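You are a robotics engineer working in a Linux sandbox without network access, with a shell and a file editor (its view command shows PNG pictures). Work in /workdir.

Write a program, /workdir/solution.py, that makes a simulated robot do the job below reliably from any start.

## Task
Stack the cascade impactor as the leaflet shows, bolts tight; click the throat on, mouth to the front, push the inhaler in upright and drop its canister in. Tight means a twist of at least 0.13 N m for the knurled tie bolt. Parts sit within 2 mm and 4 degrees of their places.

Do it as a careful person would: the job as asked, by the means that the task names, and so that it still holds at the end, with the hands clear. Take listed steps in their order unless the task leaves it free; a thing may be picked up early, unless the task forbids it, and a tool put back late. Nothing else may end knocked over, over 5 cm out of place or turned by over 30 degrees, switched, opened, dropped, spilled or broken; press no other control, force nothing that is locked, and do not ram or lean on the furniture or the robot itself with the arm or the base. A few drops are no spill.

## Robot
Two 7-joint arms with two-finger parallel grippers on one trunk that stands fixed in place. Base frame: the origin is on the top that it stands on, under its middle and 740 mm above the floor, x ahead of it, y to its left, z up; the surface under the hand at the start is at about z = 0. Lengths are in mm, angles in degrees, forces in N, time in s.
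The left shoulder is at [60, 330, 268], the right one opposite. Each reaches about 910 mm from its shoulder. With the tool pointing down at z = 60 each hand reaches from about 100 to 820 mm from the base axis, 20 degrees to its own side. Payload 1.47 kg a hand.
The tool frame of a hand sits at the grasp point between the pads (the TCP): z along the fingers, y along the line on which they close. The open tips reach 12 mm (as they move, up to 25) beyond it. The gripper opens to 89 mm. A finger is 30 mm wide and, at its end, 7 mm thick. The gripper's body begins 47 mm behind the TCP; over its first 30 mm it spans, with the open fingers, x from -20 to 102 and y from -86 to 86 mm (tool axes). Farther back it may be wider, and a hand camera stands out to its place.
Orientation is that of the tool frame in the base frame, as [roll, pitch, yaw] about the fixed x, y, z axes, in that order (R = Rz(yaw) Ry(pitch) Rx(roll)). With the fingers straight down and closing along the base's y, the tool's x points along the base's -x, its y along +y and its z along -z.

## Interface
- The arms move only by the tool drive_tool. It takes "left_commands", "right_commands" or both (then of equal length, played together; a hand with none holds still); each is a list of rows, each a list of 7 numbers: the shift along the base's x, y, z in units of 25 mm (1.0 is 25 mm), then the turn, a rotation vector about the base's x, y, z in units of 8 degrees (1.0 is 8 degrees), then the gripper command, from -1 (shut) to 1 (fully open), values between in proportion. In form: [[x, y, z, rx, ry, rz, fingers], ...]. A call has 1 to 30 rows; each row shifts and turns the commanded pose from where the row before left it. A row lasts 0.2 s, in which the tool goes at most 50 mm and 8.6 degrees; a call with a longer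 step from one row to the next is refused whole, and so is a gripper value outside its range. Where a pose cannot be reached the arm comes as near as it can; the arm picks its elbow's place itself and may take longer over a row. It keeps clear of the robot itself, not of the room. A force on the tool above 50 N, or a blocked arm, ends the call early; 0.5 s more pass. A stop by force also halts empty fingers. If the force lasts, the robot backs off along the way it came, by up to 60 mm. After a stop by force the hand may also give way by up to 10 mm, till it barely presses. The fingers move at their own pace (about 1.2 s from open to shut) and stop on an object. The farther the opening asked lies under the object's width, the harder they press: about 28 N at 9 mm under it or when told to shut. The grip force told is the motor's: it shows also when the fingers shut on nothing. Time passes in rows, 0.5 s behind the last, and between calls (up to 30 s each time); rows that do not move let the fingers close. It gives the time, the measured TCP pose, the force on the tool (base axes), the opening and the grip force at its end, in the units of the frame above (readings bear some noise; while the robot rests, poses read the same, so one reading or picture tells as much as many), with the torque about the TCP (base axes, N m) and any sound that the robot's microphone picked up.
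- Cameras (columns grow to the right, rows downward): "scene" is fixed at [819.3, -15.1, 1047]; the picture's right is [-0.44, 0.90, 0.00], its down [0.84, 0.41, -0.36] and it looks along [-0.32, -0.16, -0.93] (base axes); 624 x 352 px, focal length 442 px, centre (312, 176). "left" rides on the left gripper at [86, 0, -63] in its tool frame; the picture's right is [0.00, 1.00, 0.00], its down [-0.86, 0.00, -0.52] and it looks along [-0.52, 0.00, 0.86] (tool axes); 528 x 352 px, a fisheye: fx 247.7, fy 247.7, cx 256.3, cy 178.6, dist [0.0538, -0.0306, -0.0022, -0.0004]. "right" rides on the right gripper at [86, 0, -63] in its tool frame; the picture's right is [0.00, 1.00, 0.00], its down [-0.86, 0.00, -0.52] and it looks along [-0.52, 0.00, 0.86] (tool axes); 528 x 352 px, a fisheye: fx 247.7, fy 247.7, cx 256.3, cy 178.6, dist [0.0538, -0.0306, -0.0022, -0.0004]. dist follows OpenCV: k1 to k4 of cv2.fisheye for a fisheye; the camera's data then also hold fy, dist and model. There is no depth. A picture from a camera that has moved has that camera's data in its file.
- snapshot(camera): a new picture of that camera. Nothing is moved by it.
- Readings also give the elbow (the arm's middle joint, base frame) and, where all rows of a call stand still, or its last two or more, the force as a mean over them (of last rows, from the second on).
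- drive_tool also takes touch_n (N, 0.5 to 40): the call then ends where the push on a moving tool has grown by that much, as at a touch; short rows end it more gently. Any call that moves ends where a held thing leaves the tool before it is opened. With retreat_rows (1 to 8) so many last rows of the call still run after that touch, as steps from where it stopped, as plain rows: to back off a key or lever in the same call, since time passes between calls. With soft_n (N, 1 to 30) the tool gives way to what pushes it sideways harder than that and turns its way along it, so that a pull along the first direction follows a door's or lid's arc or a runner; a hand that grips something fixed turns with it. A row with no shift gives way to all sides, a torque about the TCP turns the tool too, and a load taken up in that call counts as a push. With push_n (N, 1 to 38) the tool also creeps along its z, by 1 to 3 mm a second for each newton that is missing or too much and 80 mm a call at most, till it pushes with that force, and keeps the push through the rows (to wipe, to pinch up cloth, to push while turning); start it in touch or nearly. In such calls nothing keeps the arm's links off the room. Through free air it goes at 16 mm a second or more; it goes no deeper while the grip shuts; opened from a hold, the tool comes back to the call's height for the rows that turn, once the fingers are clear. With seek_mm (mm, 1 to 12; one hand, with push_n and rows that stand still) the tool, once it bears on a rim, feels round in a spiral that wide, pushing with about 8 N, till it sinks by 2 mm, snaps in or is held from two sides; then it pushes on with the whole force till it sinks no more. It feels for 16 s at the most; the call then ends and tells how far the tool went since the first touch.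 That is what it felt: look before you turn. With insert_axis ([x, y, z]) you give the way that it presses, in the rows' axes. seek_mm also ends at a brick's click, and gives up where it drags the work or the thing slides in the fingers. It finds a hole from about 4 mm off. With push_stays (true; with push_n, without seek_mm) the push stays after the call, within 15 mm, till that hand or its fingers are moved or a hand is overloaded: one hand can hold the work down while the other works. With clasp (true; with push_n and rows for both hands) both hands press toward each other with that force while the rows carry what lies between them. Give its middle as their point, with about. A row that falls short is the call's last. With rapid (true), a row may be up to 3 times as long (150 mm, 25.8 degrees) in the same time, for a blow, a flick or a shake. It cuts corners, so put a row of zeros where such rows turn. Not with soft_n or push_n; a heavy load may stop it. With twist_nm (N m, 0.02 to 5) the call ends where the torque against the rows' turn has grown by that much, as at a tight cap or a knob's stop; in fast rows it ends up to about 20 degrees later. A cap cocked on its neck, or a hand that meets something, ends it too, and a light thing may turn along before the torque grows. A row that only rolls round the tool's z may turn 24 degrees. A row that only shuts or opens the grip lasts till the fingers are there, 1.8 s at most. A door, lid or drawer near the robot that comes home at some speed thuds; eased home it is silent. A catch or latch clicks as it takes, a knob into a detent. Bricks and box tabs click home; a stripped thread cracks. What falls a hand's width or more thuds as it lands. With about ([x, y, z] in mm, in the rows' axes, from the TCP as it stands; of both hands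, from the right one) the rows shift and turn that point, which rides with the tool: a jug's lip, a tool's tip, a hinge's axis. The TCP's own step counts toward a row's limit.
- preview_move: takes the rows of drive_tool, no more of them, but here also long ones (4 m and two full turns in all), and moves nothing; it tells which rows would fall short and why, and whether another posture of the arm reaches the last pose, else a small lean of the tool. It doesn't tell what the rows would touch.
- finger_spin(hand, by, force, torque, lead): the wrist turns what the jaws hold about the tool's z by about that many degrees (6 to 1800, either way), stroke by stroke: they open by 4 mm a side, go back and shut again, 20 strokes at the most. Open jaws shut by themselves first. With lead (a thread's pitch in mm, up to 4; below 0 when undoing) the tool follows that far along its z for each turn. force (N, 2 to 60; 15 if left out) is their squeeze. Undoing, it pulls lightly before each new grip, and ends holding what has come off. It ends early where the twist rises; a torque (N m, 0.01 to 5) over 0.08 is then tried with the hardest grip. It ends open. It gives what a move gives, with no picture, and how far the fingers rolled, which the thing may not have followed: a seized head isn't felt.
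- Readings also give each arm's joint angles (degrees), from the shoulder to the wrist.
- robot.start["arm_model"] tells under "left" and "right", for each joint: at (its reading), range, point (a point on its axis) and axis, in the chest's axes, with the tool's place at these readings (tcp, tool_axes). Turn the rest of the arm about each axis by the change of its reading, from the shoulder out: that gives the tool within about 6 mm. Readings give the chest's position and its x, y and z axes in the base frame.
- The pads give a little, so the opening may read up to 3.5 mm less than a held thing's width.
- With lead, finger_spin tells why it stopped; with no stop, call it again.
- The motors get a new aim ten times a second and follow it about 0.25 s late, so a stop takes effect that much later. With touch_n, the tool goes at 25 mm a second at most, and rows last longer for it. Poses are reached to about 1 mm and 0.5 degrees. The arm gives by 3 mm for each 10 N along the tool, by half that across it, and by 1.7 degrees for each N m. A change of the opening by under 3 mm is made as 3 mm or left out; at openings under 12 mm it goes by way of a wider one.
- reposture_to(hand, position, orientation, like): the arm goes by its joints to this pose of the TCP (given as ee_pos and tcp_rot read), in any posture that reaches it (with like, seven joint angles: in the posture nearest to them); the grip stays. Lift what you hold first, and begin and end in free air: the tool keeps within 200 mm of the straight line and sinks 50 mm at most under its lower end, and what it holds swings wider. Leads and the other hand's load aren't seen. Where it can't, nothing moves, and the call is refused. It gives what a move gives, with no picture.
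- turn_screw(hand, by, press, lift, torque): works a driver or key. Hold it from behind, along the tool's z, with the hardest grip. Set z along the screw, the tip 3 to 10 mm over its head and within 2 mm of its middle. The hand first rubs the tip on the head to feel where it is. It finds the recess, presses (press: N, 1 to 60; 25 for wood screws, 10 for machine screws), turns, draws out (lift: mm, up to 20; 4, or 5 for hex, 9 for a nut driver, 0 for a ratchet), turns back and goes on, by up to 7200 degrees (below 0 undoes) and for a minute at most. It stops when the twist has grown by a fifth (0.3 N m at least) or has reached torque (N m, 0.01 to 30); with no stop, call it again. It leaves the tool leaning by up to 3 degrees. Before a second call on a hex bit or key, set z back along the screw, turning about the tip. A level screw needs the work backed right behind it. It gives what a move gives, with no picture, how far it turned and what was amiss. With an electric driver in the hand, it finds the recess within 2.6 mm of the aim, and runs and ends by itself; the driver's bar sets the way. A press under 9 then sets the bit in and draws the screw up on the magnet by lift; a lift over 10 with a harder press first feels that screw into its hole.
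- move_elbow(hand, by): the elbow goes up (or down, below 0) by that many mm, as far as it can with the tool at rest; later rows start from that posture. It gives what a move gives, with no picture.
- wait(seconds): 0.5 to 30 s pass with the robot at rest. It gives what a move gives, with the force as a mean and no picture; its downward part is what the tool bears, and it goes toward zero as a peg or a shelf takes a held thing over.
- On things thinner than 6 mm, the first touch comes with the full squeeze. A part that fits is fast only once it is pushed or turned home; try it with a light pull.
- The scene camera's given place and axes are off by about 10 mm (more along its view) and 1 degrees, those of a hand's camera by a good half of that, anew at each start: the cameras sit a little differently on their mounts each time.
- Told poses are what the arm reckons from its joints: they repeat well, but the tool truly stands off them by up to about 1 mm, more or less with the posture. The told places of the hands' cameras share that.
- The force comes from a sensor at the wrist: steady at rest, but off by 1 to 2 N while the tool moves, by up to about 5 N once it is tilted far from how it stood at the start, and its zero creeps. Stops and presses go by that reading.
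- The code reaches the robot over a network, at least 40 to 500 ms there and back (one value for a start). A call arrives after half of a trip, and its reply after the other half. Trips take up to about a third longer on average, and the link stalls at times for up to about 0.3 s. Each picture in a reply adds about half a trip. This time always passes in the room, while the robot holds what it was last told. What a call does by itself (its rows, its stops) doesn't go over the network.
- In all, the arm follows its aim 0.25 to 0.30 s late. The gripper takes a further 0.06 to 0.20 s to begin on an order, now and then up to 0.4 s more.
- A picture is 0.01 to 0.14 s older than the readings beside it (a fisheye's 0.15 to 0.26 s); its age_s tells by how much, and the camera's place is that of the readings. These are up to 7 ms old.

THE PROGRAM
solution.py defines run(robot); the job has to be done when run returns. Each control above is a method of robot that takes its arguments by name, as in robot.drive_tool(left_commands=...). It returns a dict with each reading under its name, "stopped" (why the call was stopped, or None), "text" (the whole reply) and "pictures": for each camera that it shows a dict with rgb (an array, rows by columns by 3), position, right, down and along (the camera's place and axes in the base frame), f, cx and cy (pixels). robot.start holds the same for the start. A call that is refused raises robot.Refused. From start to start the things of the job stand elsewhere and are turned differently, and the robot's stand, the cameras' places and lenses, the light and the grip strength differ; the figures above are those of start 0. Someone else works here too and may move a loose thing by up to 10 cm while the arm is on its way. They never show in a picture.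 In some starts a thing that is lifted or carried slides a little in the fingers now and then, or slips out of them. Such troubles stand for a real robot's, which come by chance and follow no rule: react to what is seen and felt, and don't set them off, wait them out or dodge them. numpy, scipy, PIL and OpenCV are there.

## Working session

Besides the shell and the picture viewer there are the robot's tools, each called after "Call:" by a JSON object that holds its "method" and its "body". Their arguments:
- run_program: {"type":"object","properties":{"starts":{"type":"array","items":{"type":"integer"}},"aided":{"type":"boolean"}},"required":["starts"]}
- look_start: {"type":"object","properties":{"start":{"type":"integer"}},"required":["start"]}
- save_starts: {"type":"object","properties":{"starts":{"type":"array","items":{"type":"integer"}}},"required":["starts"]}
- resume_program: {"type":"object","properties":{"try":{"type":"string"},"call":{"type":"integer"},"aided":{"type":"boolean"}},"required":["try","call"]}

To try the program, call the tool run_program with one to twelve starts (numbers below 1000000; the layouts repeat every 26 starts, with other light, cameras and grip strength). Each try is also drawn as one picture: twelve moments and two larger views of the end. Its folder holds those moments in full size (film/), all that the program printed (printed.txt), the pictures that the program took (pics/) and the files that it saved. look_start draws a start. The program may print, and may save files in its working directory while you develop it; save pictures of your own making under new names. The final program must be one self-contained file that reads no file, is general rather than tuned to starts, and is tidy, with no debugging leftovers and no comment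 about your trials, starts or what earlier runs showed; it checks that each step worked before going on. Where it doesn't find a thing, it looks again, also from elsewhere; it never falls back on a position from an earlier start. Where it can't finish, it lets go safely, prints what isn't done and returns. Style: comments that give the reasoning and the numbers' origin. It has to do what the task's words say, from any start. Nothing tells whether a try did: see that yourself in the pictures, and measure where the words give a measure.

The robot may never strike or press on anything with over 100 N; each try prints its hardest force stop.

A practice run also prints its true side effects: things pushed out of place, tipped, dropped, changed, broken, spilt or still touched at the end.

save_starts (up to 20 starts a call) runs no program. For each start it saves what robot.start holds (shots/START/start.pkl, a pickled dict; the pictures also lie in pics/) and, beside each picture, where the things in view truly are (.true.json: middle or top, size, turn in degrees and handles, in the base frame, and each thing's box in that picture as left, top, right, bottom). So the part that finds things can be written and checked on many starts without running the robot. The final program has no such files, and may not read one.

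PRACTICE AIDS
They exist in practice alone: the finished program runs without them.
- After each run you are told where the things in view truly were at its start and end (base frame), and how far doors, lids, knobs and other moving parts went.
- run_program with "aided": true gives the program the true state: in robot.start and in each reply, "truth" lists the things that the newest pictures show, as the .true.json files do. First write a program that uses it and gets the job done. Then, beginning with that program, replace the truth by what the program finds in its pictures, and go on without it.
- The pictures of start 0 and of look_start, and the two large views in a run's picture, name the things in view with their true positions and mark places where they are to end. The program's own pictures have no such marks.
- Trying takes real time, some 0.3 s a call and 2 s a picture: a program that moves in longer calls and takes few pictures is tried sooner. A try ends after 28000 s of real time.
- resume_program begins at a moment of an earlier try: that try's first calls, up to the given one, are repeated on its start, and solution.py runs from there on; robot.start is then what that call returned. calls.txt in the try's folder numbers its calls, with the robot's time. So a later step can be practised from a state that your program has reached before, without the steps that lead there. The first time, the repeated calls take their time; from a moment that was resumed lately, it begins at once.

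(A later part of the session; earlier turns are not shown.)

```bash
cd /workdir; cat src/h_job.py
```

```text
# ---------------------------------------------------------------------------
# Taking a part and bringing it to its seat
# ---------------------------------------------------------------------------

class Handling(Bench):
    def awkwardness(self, arm, tool, part, lift):
        """What it costs to have the tool there, and higher by lift: crowding by other things,
        a nearly straight arm, and a wrist near the end of its roll."""
        spare = min(arm.spare_reach(tool), arm.spare_reach(tool.shifted(lift * UP)))
        roll = abs(arm.roll(tool))
        if spare < 14 or roll > 165:
            return math.inf
        points = tool.point(underside(part.kind.width + 12))
        near = [thing for thing in self.things(without=part) + [self.trunk]
                if apart(thing.place, tool.place) < 220]
        gaps = np.concatenate([[8]] + [thing.shape.gaps(thing.own(points)) for thing in near])
        return np.sum(np.maximum(8 - gaps, 0) ** 2) + (max(45 - spare, 0) / 10) ** 2 + (roll / 110) ** 4

    def plan(self, part, seat):
        """Chooses the arm, the grasp and the part's spin in its seat, as upright as may be."""
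        seat.spin = 0
        home = seat.pose(length(seat.way))
        height = max(self.clear_height(part.place, home.place, part), home.place[2])
        spins = range(0, 360, part.kind.period or 15)
        best = (math.inf,)
        for lean in (0, 6, -6, 12, -12, 18, -18, 24, -24):
            for arm in self.arms:
                toll = (lean / 6) ** 2 + (0 if arm is part.finder else 6)
                if toll >= best[0]:
                    continue
                there = {}
                for twist in part.kind.twists:
                    grasp = part.grasp(twist, lean)
                    here = toll + self.awkwardness(arm, part @ grasp, part, height - part.place[2])
                    for spin in spins if here < best[0] else ():
                        yaw = (twist + spin) % 360
                        if yaw not in seat.yaws:
                            continue
                        if yaw not in there:
                            tool = seat.pose() @ Pose(np.zeros(3), turn(spin * UP)) @ grasp
                            out = seat.pose(length(seat.way)) @ Pose(np.zeros(3), turn(spin * UP)) @ grasp
                            there[yaw] = self.awkwardness(arm, tool, part, 0) + max(
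                                0 if arm.spare_reach(out.shifted((height - home.place[2]) * UP)) > 14 else math.inf, 0)
                        if here + there[yaw] < best[0]:
                            best = (here + there[yaw], arm, grasp, spin)
                            info = np.array([lean, twist, here, there[yaw]])  #DEV
        if best[0] > 400:
            raise Trouble(f"neither hand can take the {part.kind.name} to its place")
        _, arm, grasp, seat.spin = best
        trace("plan", part.kind.name, arm.side, info, seat.spin, height)  #DEV
        return arm, grasp

    def confirm(self, arm, part):
        """Whether a new picture shows the part where it is thought to be; refines its pose."""
        views, before = [arm.look()], part.place
        screens = self.things(without=part)
        fit(views, [(part, part.freedoms)], (6, 4, 2, 1.5), screens)
        trace("   confirm", part.place - before, part.yaw, agreement(views, part, screens))  #DEV
        return agreement(views, part, screens) > 0.5

    def take(self, part, seat):
        """Grips the part; looks for it anew where it is not, or no longer, at its place."""
        for _ in range(6):
            if not part.found:
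                self.search(part)
            arm, grasp = self.plan(part, seat)
            self.use(arm).asked = part.kind.width + 14
            over = part.shape.top - part.kind.tips
            hover = (part @ grasp).shifted(max(over + 25, 75 - part.place[2] - part.kind.tips) * UP)
            arm.travel(hover, self.clear_height(arm.tool.place, part.place) + 25)
            part.found = self.confirm(arm, part)
            if not part.found:
                continue
            arm.go((part @ grasp).shifted((over + 12) * UP))
            if self.confirm(arm, part) and not self.reach_down(arm, part @ grasp, over + 6):
                arm.set_opening(0)
                trace("   gripped", arm.opening, float(arm.reading("grip_force")), arm.tool.place - (part @ grasp).place)  #DEV
                if abs(arm.opening - part.kind.width) < 2 and self.confirm(arm, part):
                    arm.held, arm.grip = part, arm.tool.inverse @ part
                    trace("   grip", arm.grip.place - grasp.inverse.place)  #DEV
                    return arm
                arm.set_opening(part.kind.width + 14)
            arm.rise(hover.place[2], pace=15)
        raise Trouble(f"the {part.kind.name} could not be gripped")

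    def reach_down(self, arm, goal, height):
        arm.go(goal.shifted(height * UP), within=0.8)
        return arm.move(goal, pace=5, touch_n=6)

    def carry(self, arm, seat):
        part = arm.held
        hover = seat.pose(length(seat.way))
        height = self.clear_height(part.place, hover.place, part)
        if part.shape is SLEEVED_BOLT:
            self.sleeves.append(Thing(SLEEVE, part.place))
            part.shape = BOLT
            arm.shift((SLEEVE.top + 8) * UP, pace=10)
        arm.travel(hover @ arm.grip.inverse, height + arm.tool.place[2] - part.place[2])

    def see_stack(self, arm, view):
        """Refines the pose of the stack; the fittings go along. Returns whether it is borne out."""
        before, screens = self.stack.inverse, self.fittings + ([arm.held] if arm.held else [])
        fit([view], [(self.stack, SLIDE_AND_TURN)], (6, 4, 2, 1.5), screens)
        for fitting in self.fittings:
            fitting.put(self.stack @ before @ fitting)
        trace("   stack", self.stack.place[:2], self.stack.yaw, agreement([view], self.stack, screens))  #DEV
        return agreement([view], self.stack, screens) > 0.5

    def see_load(self, arm, view):
        """Measures how the part lies in the fingers now."""
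        part, tool = arm.held, arm.tool
        before = tool @ arm.grip
        part.put(before)
        fit([view], [(part, part.freedoms)], (6, 4, 2, 1.5))
        change = (part.place - before.place) @ tool.axes
        if abs(change[0]) > 1.3:
            # From the camera, a slide down the fingers looks like one across them.
            part.put(before)
            fit([view], [(part, np.hstack([tool.axes.T[1:], np.zeros((2, 3))]))], (8, 6, 4, 2, 1.5))
            trace("   SLID", (part.place - before.place) @ tool.axes)  #DEV
        arm.grip = tool.inverse @ part
        trace("   load", change, turn_between(before.axes, part.axes)[2], agreement([view], part))  #DEV

    def line_up(self, arm, seat, out):
        """Brings the part to `out` mm before its seat. One picture shows both, so the errors of
        the camera's place fall out."""
        for _ in range(4):
            view = arm.look()
            self.see_load(arm, view)
            if not self.see_stack(arm, view):
                raise Trouble("the stack is not where it was")
            if seat.host is not self.stack:
                self.see_fitting(view, seat.host, [arm.held])
            hover = seat.pose(length(seat.way)) @ arm.grip.inverse
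            if length(hover.place - arm.tool.place) < 3:
                arm.go(seat.pose(out) @ arm.grip.inverse, within=0.5, pace=10)
                return
            arm.go(hover, within=1)
        raise Trouble(f"the {arm.held.kind.name} could not be lined up")

    def see_fitting(self, view, part, screens=()):
        freedoms = part.freedoms
        if part is self.inhaler:  # it sags in the throat, and its yaw is hidden
            freedoms = np.vstack([SLIDE, [0, 0, 0, *part.axes[:, 1]]])
        screens = [*screens, *(thing for thing in (self.stack, *self.fittings) if thing is not part)]
        fit([view], [(part, freedoms)], (4, 3, 2, 1.5), screens)
        trace("   fitting", part.kind.name, self.stack.own(part.place), turn_between(self.stack.axes, part.axes) @ self.stack.axes, agreement([view], part, screens))  #DEV
        return agreement([view], part, screens) > 0.5

    def short_of(self, seat, part):
        """How many mm the part still has to go."""
        return float((seat.host.own(part.place) - seat.place) @ seat.way / length(seat.way))

    def feel_home(self, arm, seat, pace, force, beyond=3.0, **options):
        """Moves the part along its way till it touches. Returns how far it then is from home."""
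        part = arm.held
        way = seat.pose(0).place - seat.pose(1).place
        arm.shift(way * (self.short_of(seat, part) + beyond), pace, touch_n=force, **options)
        trace("   felt", seat.host.own(part.place) - seat.place, arm.reading("force"))  #DEV
        return self.short_of(seat, part)

    def settle(self, arm, seat, force):
        """Presses, giving way sideways, so that the seat's bevel centres the part."""
        before = arm.tool  #DEV
        arm.stand(6, push_n=force, soft_n=1)
        trace("   settled", seat.host.own(arm.held.place) - seat.place, "tool", before.own(arm.tool.place), turn_between(before.axes, arm.tool.axes), arm.reading("force"))  #DEV
        return self.short_of(seat, arm.held)

    def install(self, part, seat, insert):
        """Takes a part to its seat, has `insert` put it in, lets go and checks by a picture."""
        for _ in range(4):
            try:
                arm = self.take(part, seat)
                self.carry(arm, seat)
                self.seat_part(arm, seat, insert)
            except Lost:
                print(f"The {part.kind.name} slipped out of the fingers.")
                part.found = False
                continue
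            arm.let_go(10)
            arm.shift((part.shape.top - part.kind.tips + 25) * UP, pace=15)
            view = arm.look()
            self.see_stack(arm, view)
            if self.see_fitting(view, part) and apart(part.place, seat.pose().place) < 3:
                self.loose.remove(part)
                return
        raise Trouble(f"the {part.kind.name} is not in its place")

    def seat_part(self, arm, seat, insert):
        for _ in range(4):
            if insert(arm, seat):
                return
            arm.go(seat.pose(length(seat.way)) @ arm.grip.inverse, pace=10)
        raise Trouble(f"the {arm.held.kind.name} does not go home")


# ---------------------------------------------------------------------------
# The job
# ---------------------------------------------------------------------------

class Job(Handling):
    def steps(self):
        """The leaflet's steps, in its order."""
        yield "find the parts", self.survey
        for number, stage in enumerate(self.stages):
            level = FIRST_LEVEL + number * STAGE_RISE
            yield (f"put the {'cup' if number else 'filter'} under the {stage.kind.name}",
                   lambda: self.stack_up(self.next_cup() if number else self.filter, level))
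            yield f"stack the {stage.kind.name}", lambda: self.stack_up(stage, level)
        yield "put the cone on", lambda: self.stack_up(self.cone, CONE_LEVEL)
        yield "put the bolts in", self.put_bolts_in
        yield "tighten the bolts", self.tighten_bolts
        yield "click the throat on", self.fit_throat
        yield "push the inhaler in", self.fit_inhaler
        yield "drop the canister in", self.fit_canister

    def next_cup(self):
        """The cups are all alike; those by the hand that has just worked come first."""
        return min((cup for cup in self.cups if cup in self.loose), key=lambda cup: cup.place[1])

    def stack_up(self, part, level):
        def insert(arm, seat):
            self.line_up(arm, seat, 8)
            return self.feel_home(arm, seat, 1.5, 4) < 4.5 and abs(self.settle(arm, seat, 5)) < 1.5

        seat = Seat(self.stack, np.array([0, 0, level]), max(22, 60 - level) * UP)
        self.install(part, seat, insert)
        if part is self.cone:  # the plays of the stages add up, so it is kept track of by itself
            part.axes = turn(wrap(part.yaw - self.stack.yaw, 180) * UP) @ self.stack.axes
            self.fittings.append(part)
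        else:
            self.stack.shape += part.shape.moved(z=level)

    def put_bolts_in(self):
        for bolt, side in zip(sorted(self.bolts, key=lambda bolt: -length(bolt.place)), (-1, 1)):
            self.put_bolt_in(bolt, side)

    def put_bolt_in(self, bolt, side):
        """Through the cone's ear first; then toward the post, and the loose cone goes along."""
        def insert(arm, seat):
            self.line_up(arm, seat, ear + 4)
            arm.shift(-16 * UP, 2, touch_n=2)
            if self.short_of(seat, bolt) > ear - 7:
                return False
            over_post = self.stack.point([0, side * POST_Y, BOLT_REST + 12])
            trace("   to post", over_post - bolt.place)  #DEV
            arm.shift(over_post - bolt.place, 5, touch_n=5)
            return self.feel_home(arm, seat, 1.5, 3) < 8 and self.settle(arm, seat, 3) < 4.5

        ear = EAR_TOP - BOLT_REST
        from_outside = [(yaw - 90 * side) % 360 for yaw in range(-45, 46, 15)]
        seat = Seat(self.cone, [0, side * POST_Y, BOLT_REST - CONE_LEVEL], (ear + 10) * UP, from_outside)
        self.install(bolt, seat, insert)
        self.fittings.append(bolt)

    def reach_round(self, bolt):
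        """Sets the open fingers round a bolt's head, coming down beside the cone's neck. Pictures
        from opposite sides give the head's middle free of the camera's errors."""
        arm = self.use(self.nearest_arm(self.stack.place))
        outward = arm.outward_yaw(bolt.place)
        roll = np.clip((self.stack.yaw + 90 - outward) % 180, 25, 155)
        arm.asked, views = SPIN_OPENING, []
        for yaw in (outward + roll - 180, outward + roll):
            arm.travel(Pose(at_height(bolt.place, SPIN_HEIGHT + 25), attitude(yaw)), SPIN_HEIGHT + 25)
            views.append(arm.look())
            self.see_stack(arm, views[-1])
        head = Thing(BOLT_HEAD, bolt.place)
        fit(views, [(head, np.eye(6)[:3])], (8, 6, 4, 2, 1.5))
        trace("   head", self.stack.own(head.place), head.place - bolt.place, agreement(views, head), roll)  #DEV
        if agreement(views, head) < 0.5:
            raise Trouble("a bolt's head is not where it was")
        bolt.place[:2] = head.place[:2]
        goal = Pose(at_height(bolt.place, SPIN_HEIGHT), attitude(yaw))
        arm.go(goal.shifted(16 * UP), within=0.6)
        if arm.move(goal, pace=4, touch_n=4):
            raise Trouble("the fingers do not get round a bolt's head")
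        return arm

    def wind_back(self, arm):
        """Opens, and rolls anticlockwise to where the wrist has room for a stroke."""
        arm.set_opening(SPIN_OPENING)
        angle = 135 - arm.roll_now()
        count = math.ceil(abs(angle) / 22.5)
        upright = turn_between(arm.tool.axes, attitude(arm.tool.yaw))
        rise = SPIN_HEIGHT - arm.tool.place[2]
        arm.drive([[0, 0, rise, *upright]] + [[0, 0, 0, 0, 0, angle / count]] * count)

    def leave(self, arm):
        arm.set_opening(SPIN_OPENING)
        arm.shift(25 * UP, pace=12)

    def run_down(self, bolt):
        arm = self.reach_round(bolt)
        for stroke in range(14):
            zero = arm.reading("ft_torque")[2]  #DEV
            start = arm.tool  #DEV
            arm.asked = BOLT_KIND.width - 4.8
            count = math.ceil((arm.roll_now() + 130) / 22.5)
            stopped = arm.drive([np.zeros(6)] * 2 + [[0, 0, 0, 0, 0, -22.5]] * count, twist_nm=0.12, soft_n=2)
            trace("   stroke", stroke, arm.roll_now(), arm.reading("ft_torque")[2] - zero, arm.reading("force"), arm.opening, float(arm.reading("grip_force")), start.place - at_height(bolt.place, SPIN_HEIGHT), arm.tool.place - at_height(bolt.place, SPIN_HEIGHT), arm.tool.axes[:2, 2] * 57.3)  #DEV
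            if stopped and stroke > 5:
                self.leave(arm)
                bolt.place[2] = BOLT_REST - 6
                return
            self.wind_back(arm)
        raise Trouble("a bolt does not seat")

    def tighten(self, bolt, wanted):
        arm = self.reach_round(bolt)
        self.wind_back(arm)
        zero = arm.reading("ft_torque")[2]
        arm.asked = 0
        arm.stand(3, soft_n=2)
        twists = []
        for _ in range(17):
            arm.drive([[0, 0, 0, 0, 0, -5]] * 3 + [np.zeros(6)])
            twists.append(arm.reading("ft_torque")[2] - zero)
            if min(twists[-2:]) > wanted and len(twists) > 1:
                break
        trace("   twists", np.array(twists), arm.reading("force"), float(arm.reading("grip_force")))  #DEV
        self.leave(arm)
        return np.mean(twists[-2:])

    def tighten_bolts(self):
        for bolt in self.bolts:
            self.run_down(bolt)
        for bolt in self.bolts:
            self.tighten(bolt, 0.09)
        for bolt in self.bolts:
            if self.tighten(bolt, 0.17) < 0.13:
                print("A bolt is not tight.")

    def fit_throat(self):
        def insert(arm, seat):
            self.line_up(arm, seat, 20)
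            if self.feel_home(arm, seat, 2, 4) > 3:
                return False
            for force in (10, 18, 23, 28):
                arm.stand(8, push_n=force, soft_n=2)
                trace("   pushed", force, self.short_of(seat, arm.held), arm.reading("force"))  #DEV
                if "snap" in str(arm.reply.get("heard")):
                    return True
            return False

        self.install(self.throat, Seat(self.cone, [0, 0, THROAT_LEVEL - CONE_LEVEL], 26 * UP), insert)
        self.fittings.append(self.throat)

    def fit_inhaler(self):
        def insert(arm, seat):
            self.line_up(arm, seat, 20)
            return self.feel_home(arm, seat, 1.5, 2, beyond=0.5, soft_n=1) < 1.5

        self.install(self.inhaler, Seat(self.throat, np.array([50.3, 0, 23.9]), [26, 0, 0]), insert)
        self.fittings.append(self.inhaler)

    def fit_canister(self):
        def insert(arm, seat):
            self.line_up(arm, seat, 45)
            return self.feel_home(arm, seat, 2, 3, beyond=-3) < 12

        self.install(self.canister, Seat(self.inhaler, np.array([0, 0, 15.5]), 51 * UP), insert)
        self.fittings.append(self.canister)


CONE_LEVEL = FIRST_LEVEL + 6 * STAGE_RISE
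EAR_TOP = CONE_LEVEL + 14
BOLT_REST = 49.0
THROAT_LEVEL = 147.3
SPIN_HEIGHT = 181.3
SPIN_OPENING = 27.5


def run(robot):
    job = Job(robot)
    steps = job.steps()
    try:
        for name, step in steps:
            trace("STEP", name)  #DEV
            step()
    except (Trouble, robot.Refused) as trouble:
        print(f"Stopped: {trouble}.")
        print("Not done:", "; ".join([name] + [name for name, _ in steps])[:60])
        return
    for arm in job.arms:
        arm.park()
    print("The impactor is assembled.")
```

```bash
cd /workdir; cat src/a_geometry.py src/b_shapes.py src/c_view.py
```

```text
import colorsys
import math
from typing import NamedTuple

import cv2
import numpy as np
from scipy.fft import fft2, ifft2, next_fast_len
from scipy.spatial.transform import Rotation

UP = np.array([0.0, 0.0, 1.0])


class Trouble(Exception):
    """A step did not work, and trying again has not helped."""


class Lost(Exception):
    """The part has left the fingers."""


# ---------------------------------------------------------------------------
# Geometry (mm and degrees, in the base frame unless said otherwise)
# ---------------------------------------------------------------------------

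def turn(vector):
    """The rotation matrix of a rotation vector."""
    return Rotation.from_rotvec(np.radians(vector)).as_matrix()


def turn_between(before, after):
    """The rotation vector that takes one orientation to another."""
    return np.degrees(Rotation.from_matrix(after @ before.T).as_rotvec())


def heading(yaw):
    return np.array([math.cos(math.radians(yaw)), math.sin(math.radians(yaw)), 0.0])


def bearing(vector):
    return math.degrees(math.atan2(vector[1], vector[0]))


def wrap(angle, period=360):
    return (angle + period / 2) % period - period / 2


def length(vector):
    return float(np.linalg.norm(vector))


def apart(a, b):
    """The distance of two places as seen from above."""
    return math.hypot(a[0] - b[0], a[1] - b[1])


def at_height(place, z):
    return np.array([place[0], place[1], z], float)


def lattice(box, spacing):
    """Points spread through a box that is given by its three spans."""
    lines = [np.linspace(a, b, 1 + math.ceil(abs(b - a) / spacing)) for a, b in box]
    return np.stack(np.meshgrid(*lines), -1).reshape(-1, 3)


class Pose:
    def __init__(self, place, axes):
        self.place, self.axes = np.array(place, float), np.array(axes, float)

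    @property
    def yaw(self):
        return bearing(self.axes[:, 1]) - 90

    def point(self, own):
        """Points of this pose's own frame, in the base frame."""
        return self.place + np.asarray(own, float) @ self.axes.T

    def own(self, point):
        return (point - self.place) @ self.axes

    def shifted(self, way):
        return Pose(self.place + way, self.axes)

    def __matmul__(self, inner):
        """A pose that is given in this one's frame, in the base frame."""
        return Pose(self.point(inner.place), self.axes @ inner.axes)

    @property
    def inverse(self):
        return Pose(self.own(np.zeros(3)), self.axes.T)

    def put(self, pose):
        self.place, self.axes = pose.place.copy(), pose.axes.copy()


# ---------------------------------------------------------------------------
# The gripper
# ---------------------------------------------------------------------------

FULL_OPENING = 88.8


def attitude(yaw, lean=0.0):
    """The tool's orientation. At yaw 0 the fingers close along y and the camera rides on the
    -x side. A lean tips the wrist away from the camera's side, about the closing line."""
    return turn(yaw * UP) @ turn([0, lean, 0]) @ np.diag([-1.0, 1.0, -1.0])


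def tip_reach(opening):
    """How far the fingertips stand beyond the TCP: the fingers swing on an arc (measured)."""
    return float(np.interp(opening, [0, 10, 20, 28, 36, 54, 70, 89],
                           [24.4, 25.0, 25.2, 25.1, 24.4, 22.1, 18.7, 12.3]))


def finger_boxes(opening):
    """The blade, rib, knuckle and link of each finger, as spans along the tool's axes."""
    tip, inner = tip_reach(opening), opening / 2
    boxes = []
    for side in (-1, 1):
        boxes += [((-15, 15), (side * inner, side * (inner + 8)), (tip - 40, tip + 1)),
                  ((-9, 9), (side * inner, side * (inner + 16)), (tip - 40, tip - 8)),
                  ((-17, 17), (side * inner, side * (inner + 22)), (-50, tip - 31)),
                  ((-17, 17), (side * inner, side * 75), (-50, tip - 52))]
    return boxes


def underside(opening):
    """Points on those faces of the hand that come down on things, in the tool's frame."""
    boxes = finger_boxes(opening) + [((-20, 102), (-86, 86), (-47, -47)),  # the body
                                     ((-55, 115), (-86, 86), (-77, -77))]  # wrist and camera
    return np.vstack([lattice((xs, ys, (z, z)), 9) for xs, ys, (_, z) in boxes])

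# ---------------------------------------------------------------------------
# Shapes: the edges that a camera sees of a thing, and the solids that hide edges
# ---------------------------------------------------------------------------

class Shape:
    """In the thing's own frame: z up from its foot, x to its front."""

    def __init__(self, edges=(), walls=(), rods=(), blocks=()):
        self.edges = np.reshape(edges, (-1, 6))    # a point on an edge, and the edge's direction
        self.walls = np.reshape(walls, (-1, 4))    # y, z0, z1, r: outlines of upright cylinders
        self.rods = np.reshape(rods, (-1, 5))      # y, z0, z1, r0, r1: solid frustums
        self.blocks = np.reshape(blocks, (-1, 6))  # x0, x1, y0, y1, z0, z1: solid boxes

    def __add__(self, other):
        return Shape(*(np.vstack([mine, vars(other)[key]]) for key, mine in vars(self).items()))

    def moved(self, y=0.0, z=0.0):
        return Shape(self.edges + [0, y, z, 0, 0, 0], self.walls + [y, z, z, 0],
                     self.rods + [y, z, z, 0, 0], self.blocks + [0, 0, y, y, z, z])

    def on_both_sides(self, y):
        return self.moved(y) + self.moved(-y)

    def hides(self, points, eye):
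        """Which points have one of the solids between them and the eye."""
        rays = eye - points
        rays /= np.linalg.norm(rays, axis=1, keepdims=True)
        steps = np.r_[0.4, 1:12, 12:150:2.5]
        x, y, z = (points[:, None] + rays[:, None] * steps[:, None]).T
        inside = np.zeros(x.shape, bool)
        skin = 0.25  # an edge is not hidden by the solid that it lies on
        for middle, z0, z1, r0, r1 in self.rods:
            radius = r0 + (r1 - r0) * (z - z0) / (z1 - z0) - skin
            inside |= (z > z0) & (z < z1 - skin) & (x * x + (y - middle) ** 2 < radius ** 2)
        for x0, x1, y0, y1, z0, z1 in self.blocks:
            inside |= ((x > x0 + skin) & (x < x1 - skin) & (y > y0 + skin) & (y < y1 - skin)
                       & (z > z0) & (z < z1 - skin))
        return inside.any(axis=0)

    @property
    def top(self):
        return max([*self.rods[:, 2], *self.blocks[:, 5]])

    def gaps(self, points):
        """For each solid, how near it the points pass as they come straight down."""
        x, y, z = points.T
        gaps = [np.where(z < z1 + 3, np.hypot(x, y - middle) - max(r0, r1), np.inf).min()
                for middle, _, z1, r0, r1 in self.rods]
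        gaps += [np.where(z < z1 + 3, np.max([x0 - x, x - x1, y0 - y, y - y1], 0), np.inf).min()
                 for x0, x1, y0, y1, _, z1 in self.blocks]
        return np.array(gaps)

    def seen_from(self, eye):
        """The edges that are in plain sight from there."""
        edges = [self.edges]
        for y, z0, z1, r in self.walls:
            way = eye - [0, y, 0]
            spread = math.degrees(math.acos(min(1.0, r / apart(way, (0, 0)))))
            for side in (-spread, spread):
                foot = [0, y, 0] + r * heading(bearing(way) + side)
                edges.append(line(foot + z0 * UP, foot + z1 * UP).edges)
        edges = np.vstack(edges)
        return edges[~self.hides(edges[:, :3], eye)]


def line(start, end, spacing=3.0):
    start, way = np.array(start, float), np.subtract(end, start)
    shares = np.linspace(0.1, 0.9, max(3, round(length(way) / spacing)))
    return Shape([[*(start + share * way), *(way / length(way))] for share in shares])


def outline(corners, spacing=3.0):
    return sum((line(a, b, spacing) for a, b in zip(corners, corners[1:] + corners[:1])), Shape())


def ring(r, z):
    angles = np.linspace(0, 360, max(16, round(1.8 * r)), endpoint=False)
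    return Shape([[*(r * heading(a) + z * UP), *heading(a + 90)] for a in angles])


def rod(r, z0, z1, top_r=None):
    return Shape(rods=[0, z0, z1, r, top_r or r])


def post(r, z0, z1):
    """A rod whose sides show against what lies behind it."""
    return rod(r, z0, z1) + Shape(walls=[0, z0, z1, r])


def rectangle(x0, x1, half, z, spacing=3.0):
    return outline([(x0, -half, z), (x1, -half, z), (x1, half, z), (x0, half, z)], spacing)


def block(x0, x1, half, z0, z1):
    return Shape(blocks=[x0, x1, -half, half, z0, z1])


def cuboid(x0, x1, half, z0, z1):
    uprights = (line((x, y, z0), (x, y, z1)) for x in (x0, x1) for y in (-half, half))
    return sum(uprights, block(x0, x1, half, z0, z1) + rectangle(x0, x1, half, z0)
               + rectangle(x0, x1, half, z1))


def slab(depth, width, top, spacing):
    """A dark plate lying on the table."""
    sides = (-depth / 2, depth / 2, width / 2)
    return block(*sides, -1, top) + rectangle(*sides, top, spacing) + rectangle(*sides, 0, spacing)


# The sizes below were measured on the parts, in calibrated close views and with the gripper.
BOARD_TOP = 8.0
POST_Y = 43.0      # the two posts of the base, and the cone's ears over them
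FIRST_LEVEL = 20.0  # the ring on the base, where the stack begins
STAGE_RISE = 18.0  # what each stage adds to the stack

BOARD = slab(248, 253, BOARD_TOP, 10)  # one is 248 mm wide, the other 258
BASE = (slab(90, 130, 14, 5) + rectangle(30.3, 42.8, 25.5, 14)  # the plate and its yellow label
        + ring(27.2, 19.6) + rod(27, 0, FIRST_LEVEL)
        + (ring(8, 52) + post(8, 14, 52)).on_both_sides(POST_Y))
FILTER = ring(16.9, 11.2) + ring(18, 0) + rod(18, 0, 11)
CUP = ring(18.2, 12) + ring(18, 0) + rod(18, 0, 12)
STAGE = (ring(27.1, 3.3) + ring(27.1, 17.8) + rod(27, 0, 18)  # the coloured band
         + ring(22.8, 18) + ring(22.8, 21.3) + rod(22.8, 0, 21.3))  # the spigot
EARS = sum((line((x, y * 26, z), (x, y * 50, z)) for x in (-11.5, 11.5) for y in (-1, 1)
            for z in (6, 14)), block(-11.5, 11.5, 54.6, 6, 14))
CONE = (ring(27.2, 0) + ring(27.2, 14) + rod(27, 0, 14) + rod(27, 13.7, 22.5, 15)
        + ring(15, 22.5) + post(15, 22.5, 36.4) + ring(15, 36.4) + ring(11.2, 36.4)  # the neck
        + EARS + line((-7, 0, 14), (7, 0, 14)).on_both_sides(54.6)
        + ring(4.5, 14).on_both_sides(POST_Y))
BOLT_HEAD = ring(10.6, 120.2) + ring(10.6, 106) + post(10.6, 106, 120.2)
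BOLT = BOLT_HEAD + post(2.7, 0, 100)
SLEEVE = ring(7.3, 57) + post(7.3, 0, 57)  # what a bolt stands in on its board
SLEEVED_BOLT = BOLT + SLEEVE
THROAT = cuboid(-14.2, 17.7, 15, 17, 51.3) + cuboid(17.7, 35.4, 16, 23.2, 49) + rod(11, 0, 17)
MOUTHPIECE = sum((line((-30.4, y, z), (-11, y, z)) for y in (-10.1, 10.1) for z in (6, 19.2)),
                 block(-30.4, 0, 10.1, 6, 19.2)
                 + outline([(-30.4, -10.1, 6), (-30.4, 10.1, 6), (-30.4, 10.1, 19.2),
                            (-30.4, -10.1, 19.2)]))
INHALER = ring(14.4, 0) + post(14.4, 0, 56.1) + ring(14.4, 56.1) + ring(12.6, 56.1) + MOUTHPIECE
CANISTER = (ring(9.4, 0) + rod(9.4, 0, 12) + post(11.6, 12, 54.3) + ring(11.6, 54.3)
            + ring(11.6, 33.4) + ring(11.6, 41.5))  # the label's blue band
TRUNK = rod(56, 0, 40) + rod(45, 0, 130) + rod(22, 0, 900)  # the robot's own


class Thing(Pose):
    """A shape at a pose."""

    def __init__(self, shape, place, yaw=0.0):
        super().__init__(place, turn(yaw * UP))
        self.shape = shape

    def edges_for(self, view, screens=()):
        """The points and directions of the edges that this view should show."""
        edges = self.shape.seen_from(self.own(view.eye))
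        points, directions = self.point(edges[:, :3]), edges[:, 3:] @ self.axes.T
        shown = view.shows(points)
        for screen in screens:
            shown[shown] = ~screen.shape.hides(screen.own(points[shown]), screen.own(view.eye))
        return points[shown], directions[shown]


# ---------------------------------------------------------------------------
# Pictures, and fitting shapes to them
# ---------------------------------------------------------------------------

class View:
    """A picture with its camera. The views of a hand share that hand's mount correction:
    a shift and a turn in the camera's own axes."""

    def __init__(self, picture, mount=None):
        self.rgb = picture["rgb"].astype(np.float32)
        self.tone = np.sqrt(self.rgb + 4)  # evens out the grain between dark and bright
        smooth = cv2.blur(self.tone, (1, 3))
        self.grain = np.median(np.linalg.norm(np.diff(smooth, axis=1), axis=2))
        self.told_eye = np.array(picture["position"], float)
        self.told_axes = np.array([picture[key] for key in ("right", "down", "along")], float)
        self.focal = np.array([picture["f"], picture.get("fy", picture["f"])])
        self.centre = np.array([picture["cx"], picture["cy"]])
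        self.dist = picture.get("dist")
        self.mount = np.zeros(6) if mount is None else mount
        self.clear = np.zeros(self.rgb.shape[:2], np.uint8)
        self.clear[4:-4, 4:-4] = 1

    @property
    def eye(self):
        return self.told_eye + self.mount[:3] @ self.told_axes

    @property
    def axes(self):
        return turn(self.mount[3:]).T @ self.told_axes

    def lens(self, rays):
        """Pixels of rays that are given in the camera's axes."""
        if self.dist is None:
            scale = 1 / np.maximum(rays[..., 2], 1e-6)
        else:
            off = np.maximum(np.hypot(rays[..., 0], rays[..., 1]), 1e-9)
            angle = np.minimum(np.arctan2(off, rays[..., 2]), 1.5)
            scale = angle * np.polyval([*self.dist[::-1], 1], angle * angle) / off
        return self.centre + self.focal * rays[..., :2] * scale[..., None]

    def pixels(self, points):
        return self.lens((points - self.eye) @ self.axes.T)

    def mask_gripper(self, tool, opening):
        """Leaves out the lens's dark rim and what the fingers cover."""
        rows, columns = np.indices(self.clear.shape)
        self.clear[np.hypot(columns - self.centre[0], rows - self.centre[1]) > 250] = 0
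        for box in finger_boxes(opening):
            pixels = self.pixels(tool.point(lattice(box, 15)))
            cv2.fillConvexPoly(self.clear, cv2.convexHull(np.int32(pixels)), 0)

    def sample(self, image, pixels, method=cv2.INTER_LINEAR):
        grid = np.float32(pixels if pixels.ndim == 3 else pixels[None])
        if not grid.size:
            return np.zeros(pixels.shape[:-1] + image.shape[2:], image.dtype)
        values = cv2.remap(image, grid, None, method)
        return values if pixels.ndim == 3 else values[0]

    def shows(self, points):
        return self.sample(self.clear, self.pixels(points), cv2.INTER_NEAREST) > 0

    def colours(self, points):
        """The colours at those of the points that are in the picture."""
        return self.sample(self.rgb, self.pixels(points[self.shows(points)]))

    def edge_offsets(self, pixels, normals, reach):
        """How far along each normal the likeliest edge lies, in pixels; NaN where none does."""
        steps = np.arange(-reach - 1.5, reach + 1.6, 0.25)
        across = pixels[:, None] + normals[:, None] * steps[:, None]
        along = (normals[:, ::-1] * [-1, 1])[:, None]
        profile = sum(self.sample(self.tone, across + k * along, cv2.INTER_CUBIC)
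                      for k in (-1, 0, 1)) / 3
        slope = np.linalg.norm(profile[:, 4:] - profile[:, :-4], axis=2)
        before, here, after, steps = slope[:, :-2], slope[:, 1:-1], slope[:, 2:], steps[3:-3]
        peak = (here >= before) & (here > after) & (here > 0.1 + 2.5 * self.grain)
        merit = peak * np.sqrt(here) * np.exp(-(steps / reach) ** 2)
        best = np.arange(len(pixels)), merit.argmax(axis=1)
        bend = np.minimum(before[best] - 2 * here[best] + after[best], -1e-6)
        offsets = steps[best[1]] + 0.125 * (before[best] - after[best]) / bend
        return np.where(merit[best] > 0, offsets, np.nan)

    def misses(self, thing, reach, screens=()):
        """For each shown edge point of a thing: the point, how far the picture's edge lies from
        it in pixels, and by how many pixels it would go that way per mm of motion."""
        points, directions = thing.edges_for(self, screens)
        pixels = self.pixels(points)
        motion = np.stack([self.pixels(points + 0.1 * axis) - pixels for axis in np.eye(3)], 2) * 10
        along = np.einsum("npk,nk->np", motion, directions)
        normals = along[:, ::-1] * [-1, 1] / (np.linalg.norm(along, axis=1, keepdims=True) + 1e-9)
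        return (points, self.edge_offsets(pixels, normals, reach),
                np.einsum("npk,np->nk", motion, normals))


# Freedoms of a fit: rows of a shift (mm) and a turn (degrees) about the thing's place.
SLIDE = np.eye(6)[[0, 1]]
SLIDE_AND_TURN = np.eye(6)[[0, 1, 5]]
MOUNT_DOUBT = np.array([6, 6, 6, 0.6, 0.6, 0.6])  # how far a hand's camera sits off its told place


def fit(views, loose, reaches=(4, 3, 2, 1.5), screens=(), mount=None):
    """Moves things till their edges lie on the pictures' edges. loose pairs each thing with its
    freedoms; a mount, if given, is corrected along with them. Each round looks for edges within
    the next reach (pixels) and solves with weights that let stray edges count for little."""
    starts = np.cumsum([6] + [len(freedoms) for _, freedoms in loose])
    for reach in reaches:
        rows, wanted = [], []
        if mount is not None:  # what the pictures leave open stays as the robot tells it
            rows, wanted = [np.eye(6, starts[-1]) * reach / MOUNT_DOUBT[:, None]], [-mount * reach / MOUNT_DOUBT]
        for view in views:
            for (thing, freedoms), start in zip(loose, starts):
                points, offsets, pull = view.misses(thing, reach, screens)
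                row = np.zeros((len(points), starts[-1]))
                twist = np.radians(np.cross(points - thing.place, pull))
                row[:, start:start + len(freedoms)] = np.hstack([pull, twist]) @ freedoms.T
                if mount is not None:
                    row[:, :3] = -pull @ view.axes.T
                    row[:, 3:6] = -np.radians(np.cross(points - view.eye, pull)) @ view.axes.T
                rows.append(row[np.isfinite(offsets)])
                wanted.append(offsets[np.isfinite(offsets)])
        rows, wanted, step = np.vstack(rows), np.concatenate(wanted), np.zeros(starts[-1])
        for _ in range(12):
            weighted = rows.T / (1 + ((wanted - rows @ step) / (0.25 * reach)) ** 2)
            step = np.linalg.solve(weighted @ rows + 0.1 * np.eye(len(step)), weighted @ wanted)
        if mount is not None:
            mount += step[:6]
        for (thing, freedoms), start in zip(loose, starts):
            motion = step[start:start + len(freedoms)] @ freedoms
            thing.place = thing.place + motion[:3]
            thing.axes = turn(motion[3:]) @ thing.axes


def agreement(views, thing, screens=()):
    """The share of a thing's edges that the pictures bear out to within a pixel."""
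    offsets = np.concatenate([view.misses(thing, 1.5, screens)[1] for view in views])
    return np.sum(np.abs(offsets) < 1) / max(len(offsets), 12)
```

```bash
cd /workdir; cat src/d_find.py src/e_arm.py src/f_parts.py
```

```text
# ---------------------------------------------------------------------------
# Finding things
# ---------------------------------------------------------------------------

class Map:
    """A square of the table as seen from above; rows run along y, columns along x."""

    def __init__(self, middle, size, cell):
        self.cell = cell
        span = np.arange(-size / 2, size / 2, cell)
        self.xy = np.stack(np.meshgrid(middle[0] + span, middle[1] + span), -1)

    def paint(self, view, image, z):
        """A picture laid onto the level plane at z, and where it shows that plane."""
        pixels = view.pixels(np.dstack([self.xy, np.full(self.xy.shape[:2], z)]))
        return view.sample(image, pixels), np.float32(view.sample(view.clear, pixels) > 0)

    def stencil(self, radius):
        span = np.arange(-(radius // self.cell), radius // self.cell + 1) * self.cell
        return np.meshgrid(span, span)

    def peak(self, scores):
        cell = np.unravel_index(scores.argmax(), scores.shape)
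        return float(scores[cell]), self.xy[cell]

    def near(self, place, radius):
        return np.linalg.norm(self.xy - place[:2], axis=2) < radius


def mean_under(image, stencil):
    return cv2.filter2D(image, -1, np.float32(stencil / np.abs(stencil).sum()),
                        borderType=cv2.BORDER_CONSTANT)


def find_plate(views, shape, middle, radius, others=()):
    """A board or the base, roughly: a dark rectangle of its size on the lighter table, the base
    with its yellow label. Returns the thing and its score, which would be 1 if flawless."""
    table = Map(middle, 2 * radius + 400, 4)
    pale = yellow = seen = 0
    for view in views:
        rgb, shown = table.paint(view, view.rgb, BOARD_TOP)
        red, green, blue = cv2.split(rgb + 8)
        dimness = np.log(np.percentile(view.rgb[..., 1], 85) / green)
        pale += np.clip((0.7 - dimness) / 0.25, -1, 1) * shown  # a board is a third as bright
        yellowness = np.minimum(red / 1.15, green) / blue * (red > green)
        yellow += np.clip(2 * (yellowness - 1.6), 0, 1) * shown
        seen += shown
    pale, yellow = pale / np.maximum(seen, 1), yellow / np.maximum(seen, 1)

    allowed = table.near(middle, radius)
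    for other in others:
        allowed &= ~table.near(other.place, 170)
    _, depth, _, width, _, _ = shape.blocks[0]
    band = 14  # the strips on either side of the outline that are compared
    x, y = table.stencil(math.hypot(depth, width) + band)
    found = []
    for yaw in np.arange(-180, 180, 6) if shape is BASE else np.arange(-45, 45, 3):
        cos, sin, _ = heading(yaw)
        ahead, aside = x * cos + y * sin, np.abs(y * cos - x * sin)
        outside = np.maximum(np.abs(ahead) - depth, aside - width)
        scores = mean_under(pale, np.sign(outside) * (np.abs(outside) < band))
        if shape is BASE:
            label = (np.abs(ahead - 36.5) < 6) & (aside < 25)
            scores = 0.7 * scores + 0.5 * mean_under(yellow, label)
        found.append((*table.peak(np.where(allowed, scores, -1)), yaw))
    score, xy, yaw = max(found, key=lambda candidate: candidate[0])
    return Thing(shape, at_height(xy, 0), yaw), score


def edge_field(views, table, z):
    """How the edges run on the level plane at z, as a complex number of twice their normal's
    angle: near 1 in size where all the views show the same clear edge."""
    field = seen = 0
    for view in views:
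        tone, shown = table.paint(view, view.tone, z)
        tone = cv2.GaussianBlur(tone, (0, 0), 1.0)
        slope = np.gradient(tone, axis=1) + 1j * np.gradient(tone, axis=0)
        shown = cv2.erode(shown, np.ones((5, 5)))
        field += shown * np.sum(slope ** 2, axis=2) / (np.sum(np.abs(slope) ** 2, axis=2) + 0.08)
        seen += shown
    return field / np.maximum(seen, min(2, len(views)))


def sightings(views, shape, period, middle, radius, floor, count):
    """The likeliest poses of an upright thing, by those level edges that show from most sides.
    It looks the same after each turn by period; 0 stands for a round thing."""
    table = Map(middle, next_fast_len(int(2 * radius) + 80), 1)
    edges = shape.edges[(shape.edges[:, 5] == 0) & (shape.edges[:, 2] > shape.top - 40)]
    hidden = [shape.hides(edges[:, :3], 130 * heading(a) + 320 * UP) for a in range(0, 360, 45)]
    edges = edges[np.mean(hidden, axis=0) < 0.3]
    fields = {z: fft2(np.complex64(edge_field(views, table, floor + z)))
              for z in np.unique(edges[:, 2].round())}
    yaws, scores = np.arange(0, period or 1, 6), []
    for yaw in yaws:
        product = 0
        for z, field in fields.items():
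            level = edges[edges[:, 2].round() == z]
            columns, rows, _ = np.int32(np.round(level[:, :3] @ turn(yaw * UP).T)).T
            along = (level[:, 3] + 1j * level[:, 4]) * np.exp(1j * math.radians(yaw))
            stencil = np.zeros_like(field)
            np.add.at(stencil, (rows, columns), -along ** 2 / len(edges))
            product += field * fft2(stencil).conj()
        scores.append(ifft2(product).real)
    scores = np.array(scores)
    best, yaws = np.where(table.near(middle, radius), scores.max(0), -1), yaws[scores.argmax(0)]
    for _ in range(count):
        score, xy = table.peak(best)
        best[table.near(xy, 12)] = -1
        yield Thing(shape, at_height(xy, floor), yaws[table.near(xy, 0.5)][0]), score


def colours_on(views, thing, patch):
    """The colours of the pictures at those points of a patch that the thing doesn't hide."""
    points = patch.edges[:, :3]
    return np.vstack([view.colours(thing.point(points[~thing.shape.hides(points, thing.own(view.eye))]))
                      for view in views])


def colour_name(rgb):
    """The name of a colour that is given as a multiple of the boards' grey, which takes the
    light's brightness and cast out of it. The hues are those of the parts."""
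    hue, saturation, value = colorsys.rgb_to_hsv(*rgb)
    if saturation < 0.38 or value < 0.75:
        return "black" if value < 0.68 else "grey" if value < 1.5 else "pale"
    hues = {"red": 4, "orange": 20, "yellow": 45, "green": 125, "teal": 195, "blue": 226,
            "purple": 285}
    return min(hues, key=lambda name: abs(wrap(hues[name] - 360 * hue)))


# ---------------------------------------------------------------------------
# An arm
# ---------------------------------------------------------------------------

def camera_pose(picture):
    axes = np.transpose([picture[key] for key in ("right", "down", "along")])
    return Pose(picture["position"], Rotation.from_matrix(axes).as_matrix())


class Arm:
    """The readings, the camera and the moves of one arm."""

    def __init__(self, robot, side):
        self.robot, self.side = robot, side
        self.read(robot.start)
        self.camera = self.tool.inverse @ camera_pose(robot.start["pictures"][side])
        self.sign = 1 if side == "left" else -1
        self.shoulder = np.array(robot.start["chest position"]) + [60, 330 * self.sign, 0]
        self.asked = FULL_OPENING
        self.mount = np.zeros(6)
        self.grey = None  # the boards' colour as this camera gives it
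        self.held = None  # the part in the fingers
        self.grip = None  # its pose in the tool's frame

    def reading(self, name):
        return np.array(self.reply[f"{self.side}_{name}"], float)

    def read(self, reply):
        self.reply = reply
        axes = Rotation.from_euler("xyz", self.reading("tcp_rot"), degrees=True).as_matrix()
        self.tool = Pose(self.reading("ee_pos"), axes)

    @property
    def opening(self):
        return float(self.reading("opening"))

    def outward_yaw(self, place):
        """The yaw with the camera on the far side; the wrist rolls as far either way from it."""
        return bearing(place - self.shoulder) + 180

    def roll(self, pose):
        return wrap(pose.yaw - self.outward_yaw(pose.place))

    def roll_now(self):
        """Like roll, but beyond half a turn too: the last joint tells which way it has gone."""
        joint = self.sign * self.reading("joint angles")[6]
        return joint + wrap(self.roll(self.tool) - joint)

    def spare_reach(self, pose):
        """The wrist's joint lies 247 mm behind the TCP and 76 mm aside, and the elbow is straight
        when it is 649 mm from the shoulder (from the arm's model)."""
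        way = pose.point([0, 0, -246.8]) - self.shoulder
        along = way @ pose.axes[:, 2]
        return 649 - math.hypot(along, math.sqrt(way @ way - along ** 2) - 76)

    def look(self):
        picture = self.robot.snapshot(camera=self.side)["pictures"][self.side]
        self.tool = camera_pose(picture) @ self.camera.inverse  # it has settled since the last move
        view = View(picture, self.mount)
        view.mask_gripper(self.tool, self.opening)
        view.tool = self.tool  #DEV
        return view

    def drive(self, steps, **options):
        """Plays rows of a shift and a turn each. Returns why they were stopped, if they were."""
        fingers = 2 * self.asked / FULL_OPENING - 1
        rows = [[*map(float, step / [25, 25, 25, 8, 8, 8]), fingers] for step in np.array(steps)]
        for first in range(0, len(rows), 30):
            commands = {f"{self.side}_commands": rows[first:first + 30]}
            self.read(self.robot.drive_tool(**commands, **options))
            if self.reply["stopped"]:
                break
        if self.reply["stopped"] or self.reply.get("heard"): trace("   stop", str(self.reply["stopped"]).replace("the force on the tool changed by as much as was asked; the commanded pose now lies on the row's line, as far along as the tool got", "touch"), self.reply.get("heard"), self.opening)  #DEV
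        if self.held:
            self.held.put(self.tool @ self.grip)
            if self.opening < self.held.kind.width - 4:
                self.held = None
                raise Lost
        return self.reply["stopped"]

    def stand(self, rows=1, **options):
        return self.drive(np.zeros((rows, 6)), **options)

    def set_opening(self, opening):
        self.asked = opening
        self.stand()

    def shift(self, way, pace=30.0, **options):
        count = max(1, math.ceil(length(way) / pace))
        return self.drive([[*np.divide(way, count), 0, 0, 0]] * count, **options)

    def move(self, goal, pace=40.0, **options):
        """Goes along a straight line, pace mm a row, rolling the way that the wrist has room."""
        tool = self.tool
        start_yaw = self.outward_yaw(tool.place) + self.roll_now()
        swing = self.outward_yaw(goal.place) + self.roll(goal) - start_yaw
        upright = turn(-start_yaw * UP) @ tool.axes
        tilt = turn_between(upright, turn(-goal.yaw * UP) @ goal.axes)
        way = goal.place - tool.place
        count = max(1, math.ceil(max(length(way) / pace, math.hypot(swing, length(tilt)) / 8.2)))
        axes = [turn((start_yaw + share * swing) * UP) @ turn(share * tilt) @ upright
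                for share in np.linspace(0, 1, count + 1)]
        return self.drive([[*way / count, *turn_between(*pair)] for pair in zip(axes, axes[1:])],
                          **options)

    def go(self, goal, within=4.0, pace=40.0):
        """Moves through free air, and makes sure of having arrived."""
        for _ in range(3):
            stopped = self.move(goal, pace)
            if stopped:
                raise Trouble(f"the {self.side} arm was stopped: {stopped}")
            miss = length(goal.place - self.tool.place)
            askew = length(turn_between(self.tool.axes, goal.axes))
            if miss < within and askew < max(within, 0.6):
                return
        if miss > within + 1.5 or askew > within + 1.5:
            raise Trouble(f"the {self.side} arm does not reach {goal.place.round()}")

    def let_go(self, room):
        self.held = None
        self.set_opening(min(self.opening + room, FULL_OPENING))

    def park(self):
        """Out of the other arm's way, and above the leaflet."""
        place = at_height(self.shoulder + [370, 100 * self.sign, 0], 330)
        if length(place - self.tool.place) > 20:
            roll = np.clip(self.roll_now(), -110, 110)
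            self.travel(Pose(place, attitude(self.outward_yaw(place) + roll)), 290)

    def rise(self, z, pace=30.0):
        if self.tool.place[2] < z - 2:
            self.shift((z - self.tool.place[2]) * UP, pace)

    def travel(self, goal, z):
        """Up to a height, across, and down to the goal."""
        self.rise(z)
        self.go(Pose(at_height(goal.place, max(z, goal.place[2])), goal.axes))
        self.lift_elbow()
        if goal.place[2] < z - 2:
            self.go(goal)

    def lift_elbow(self):
        """Left to itself the elbow drifts aside and down, till the forearm meets the leaflet.
        The fifth joint reads about 0 while the elbow is on top."""
        if abs(self.reading("joint angles")[4]) > 20:
            before = self.reading("joint angles")  #DEV
            self.read(self.robot.move_elbow(hand=self.side, by=200))
            trace("   elbow", self.side, before.round(), self.reading("joint angles").round(), self.reply["stopped"])  #DEV


# ---------------------------------------------------------------------------
# The parts
# ---------------------------------------------------------------------------

ANY_WAY = tuple(range(0, 360, 15))


class Kind(NamedTuple):
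    name: str
    shape: Shape
    colours: tuple           # pairs of a patch and the names that its colour may have
    width: float             # the opening that is read with it in the fingers
    tips: float              # how far over its foot the fingertips hold it
    period: int = 0          # it looks the same after this turn; 0 if it is round
    twists: tuple = ANY_WAY  # the tool's yaws against its own in which it can be held
    ahead: float = 0.0       # how far in front of its axis it is held


def stage_kind(colour):
    return Kind(f"{colour} stage", STAGE, ((ring(25.2, 18) + ring(27, 14), {colour}),), 53.5, 4)


DARK = {"black", "grey"}
STAGE_KINDS = [stage_kind(c) for c in ("purple", "blue", "green", "yellow", "orange", "red")]
FILTER_KIND = Kind("filter", FILTER, ((ring(10, 11.2), {"pale"}), (ring(18, 4), {"black"})), 36, 6)
CUP_KIND = Kind("cup", CUP, ((ring(10, 12), {"pale"}),), 36, 6)
CONE_KIND = Kind("cone", CONE, ((ring(13, 36.4), {"pale"}),), 54, 4, 180, (90, 270))
BOLT_KIND = Kind("bolt", SLEEVED_BOLT, ((ring(6, 120.2), DARK),), 21.8, 107.5)
THROAT_KIND = Kind("throat", THROAT, ((rectangle(22, 31, 10, 49), {"red", "orange"}),),
                   30, 25, 360, (0, 180))
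# Held with the camera over its mouthpiece, and a little forward so that the fingers stay off
# the throat.
INHALER_KIND = Kind("inhaler", INHALER, ((ring(14.4, 40) + ring(14.4, 50), {"teal", "blue"}),),
                    28.3, 8, 360, (0,), 3)
CANISTER_KIND = Kind("canister", CANISTER, ((ring(6, 54.3), {"pale"}),), 22.7, 42)


class Part(Thing):
    def __init__(self, kind):
        super().__init__(kind.shape, np.zeros(3))
        self.kind = kind
        self.found = False
        self.finder = None  # the arm that found it

    @property
    def freedoms(self):
        return SLIDE_AND_TURN if self.kind.period else SLIDE

    def grasp(self, twist, lean):
        """The tool's pose in the part's frame. A leaning finger's corner dips, so it holds higher."""
        axes = attitude(twist, lean)
        tips = [self.kind.ahead * (1 + abs(lean) / 8), 0,
                self.kind.tips + 15 * abs(math.sin(math.radians(lean)))]
        return Pose(tips - tip_reach(self.kind.width) * axes[:, 2], axes)


class Seat:
    """Where a part belongs: a place in the frame of its host. The part comes to it along `way`,
    a vector from the seat to where it is lined up by a picture."""

    def __init__(self, host, place, way, yaws=ANY_WAY):
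        self.host, self.place, self.way = host, np.array(place, float), np.array(way, float)
        self.yaws = yaws  # those of the tool, against the host's, from which the seat is in sight
        self.spin = 0.0  # the part's yaw against the host's

    def pose(self, out=0.0):
        """The part's pose that many mm before it is home."""
        place = self.place + out * self.way / length(self.way)
        return self.host @ Pose(place, turn(self.spin * UP))
```

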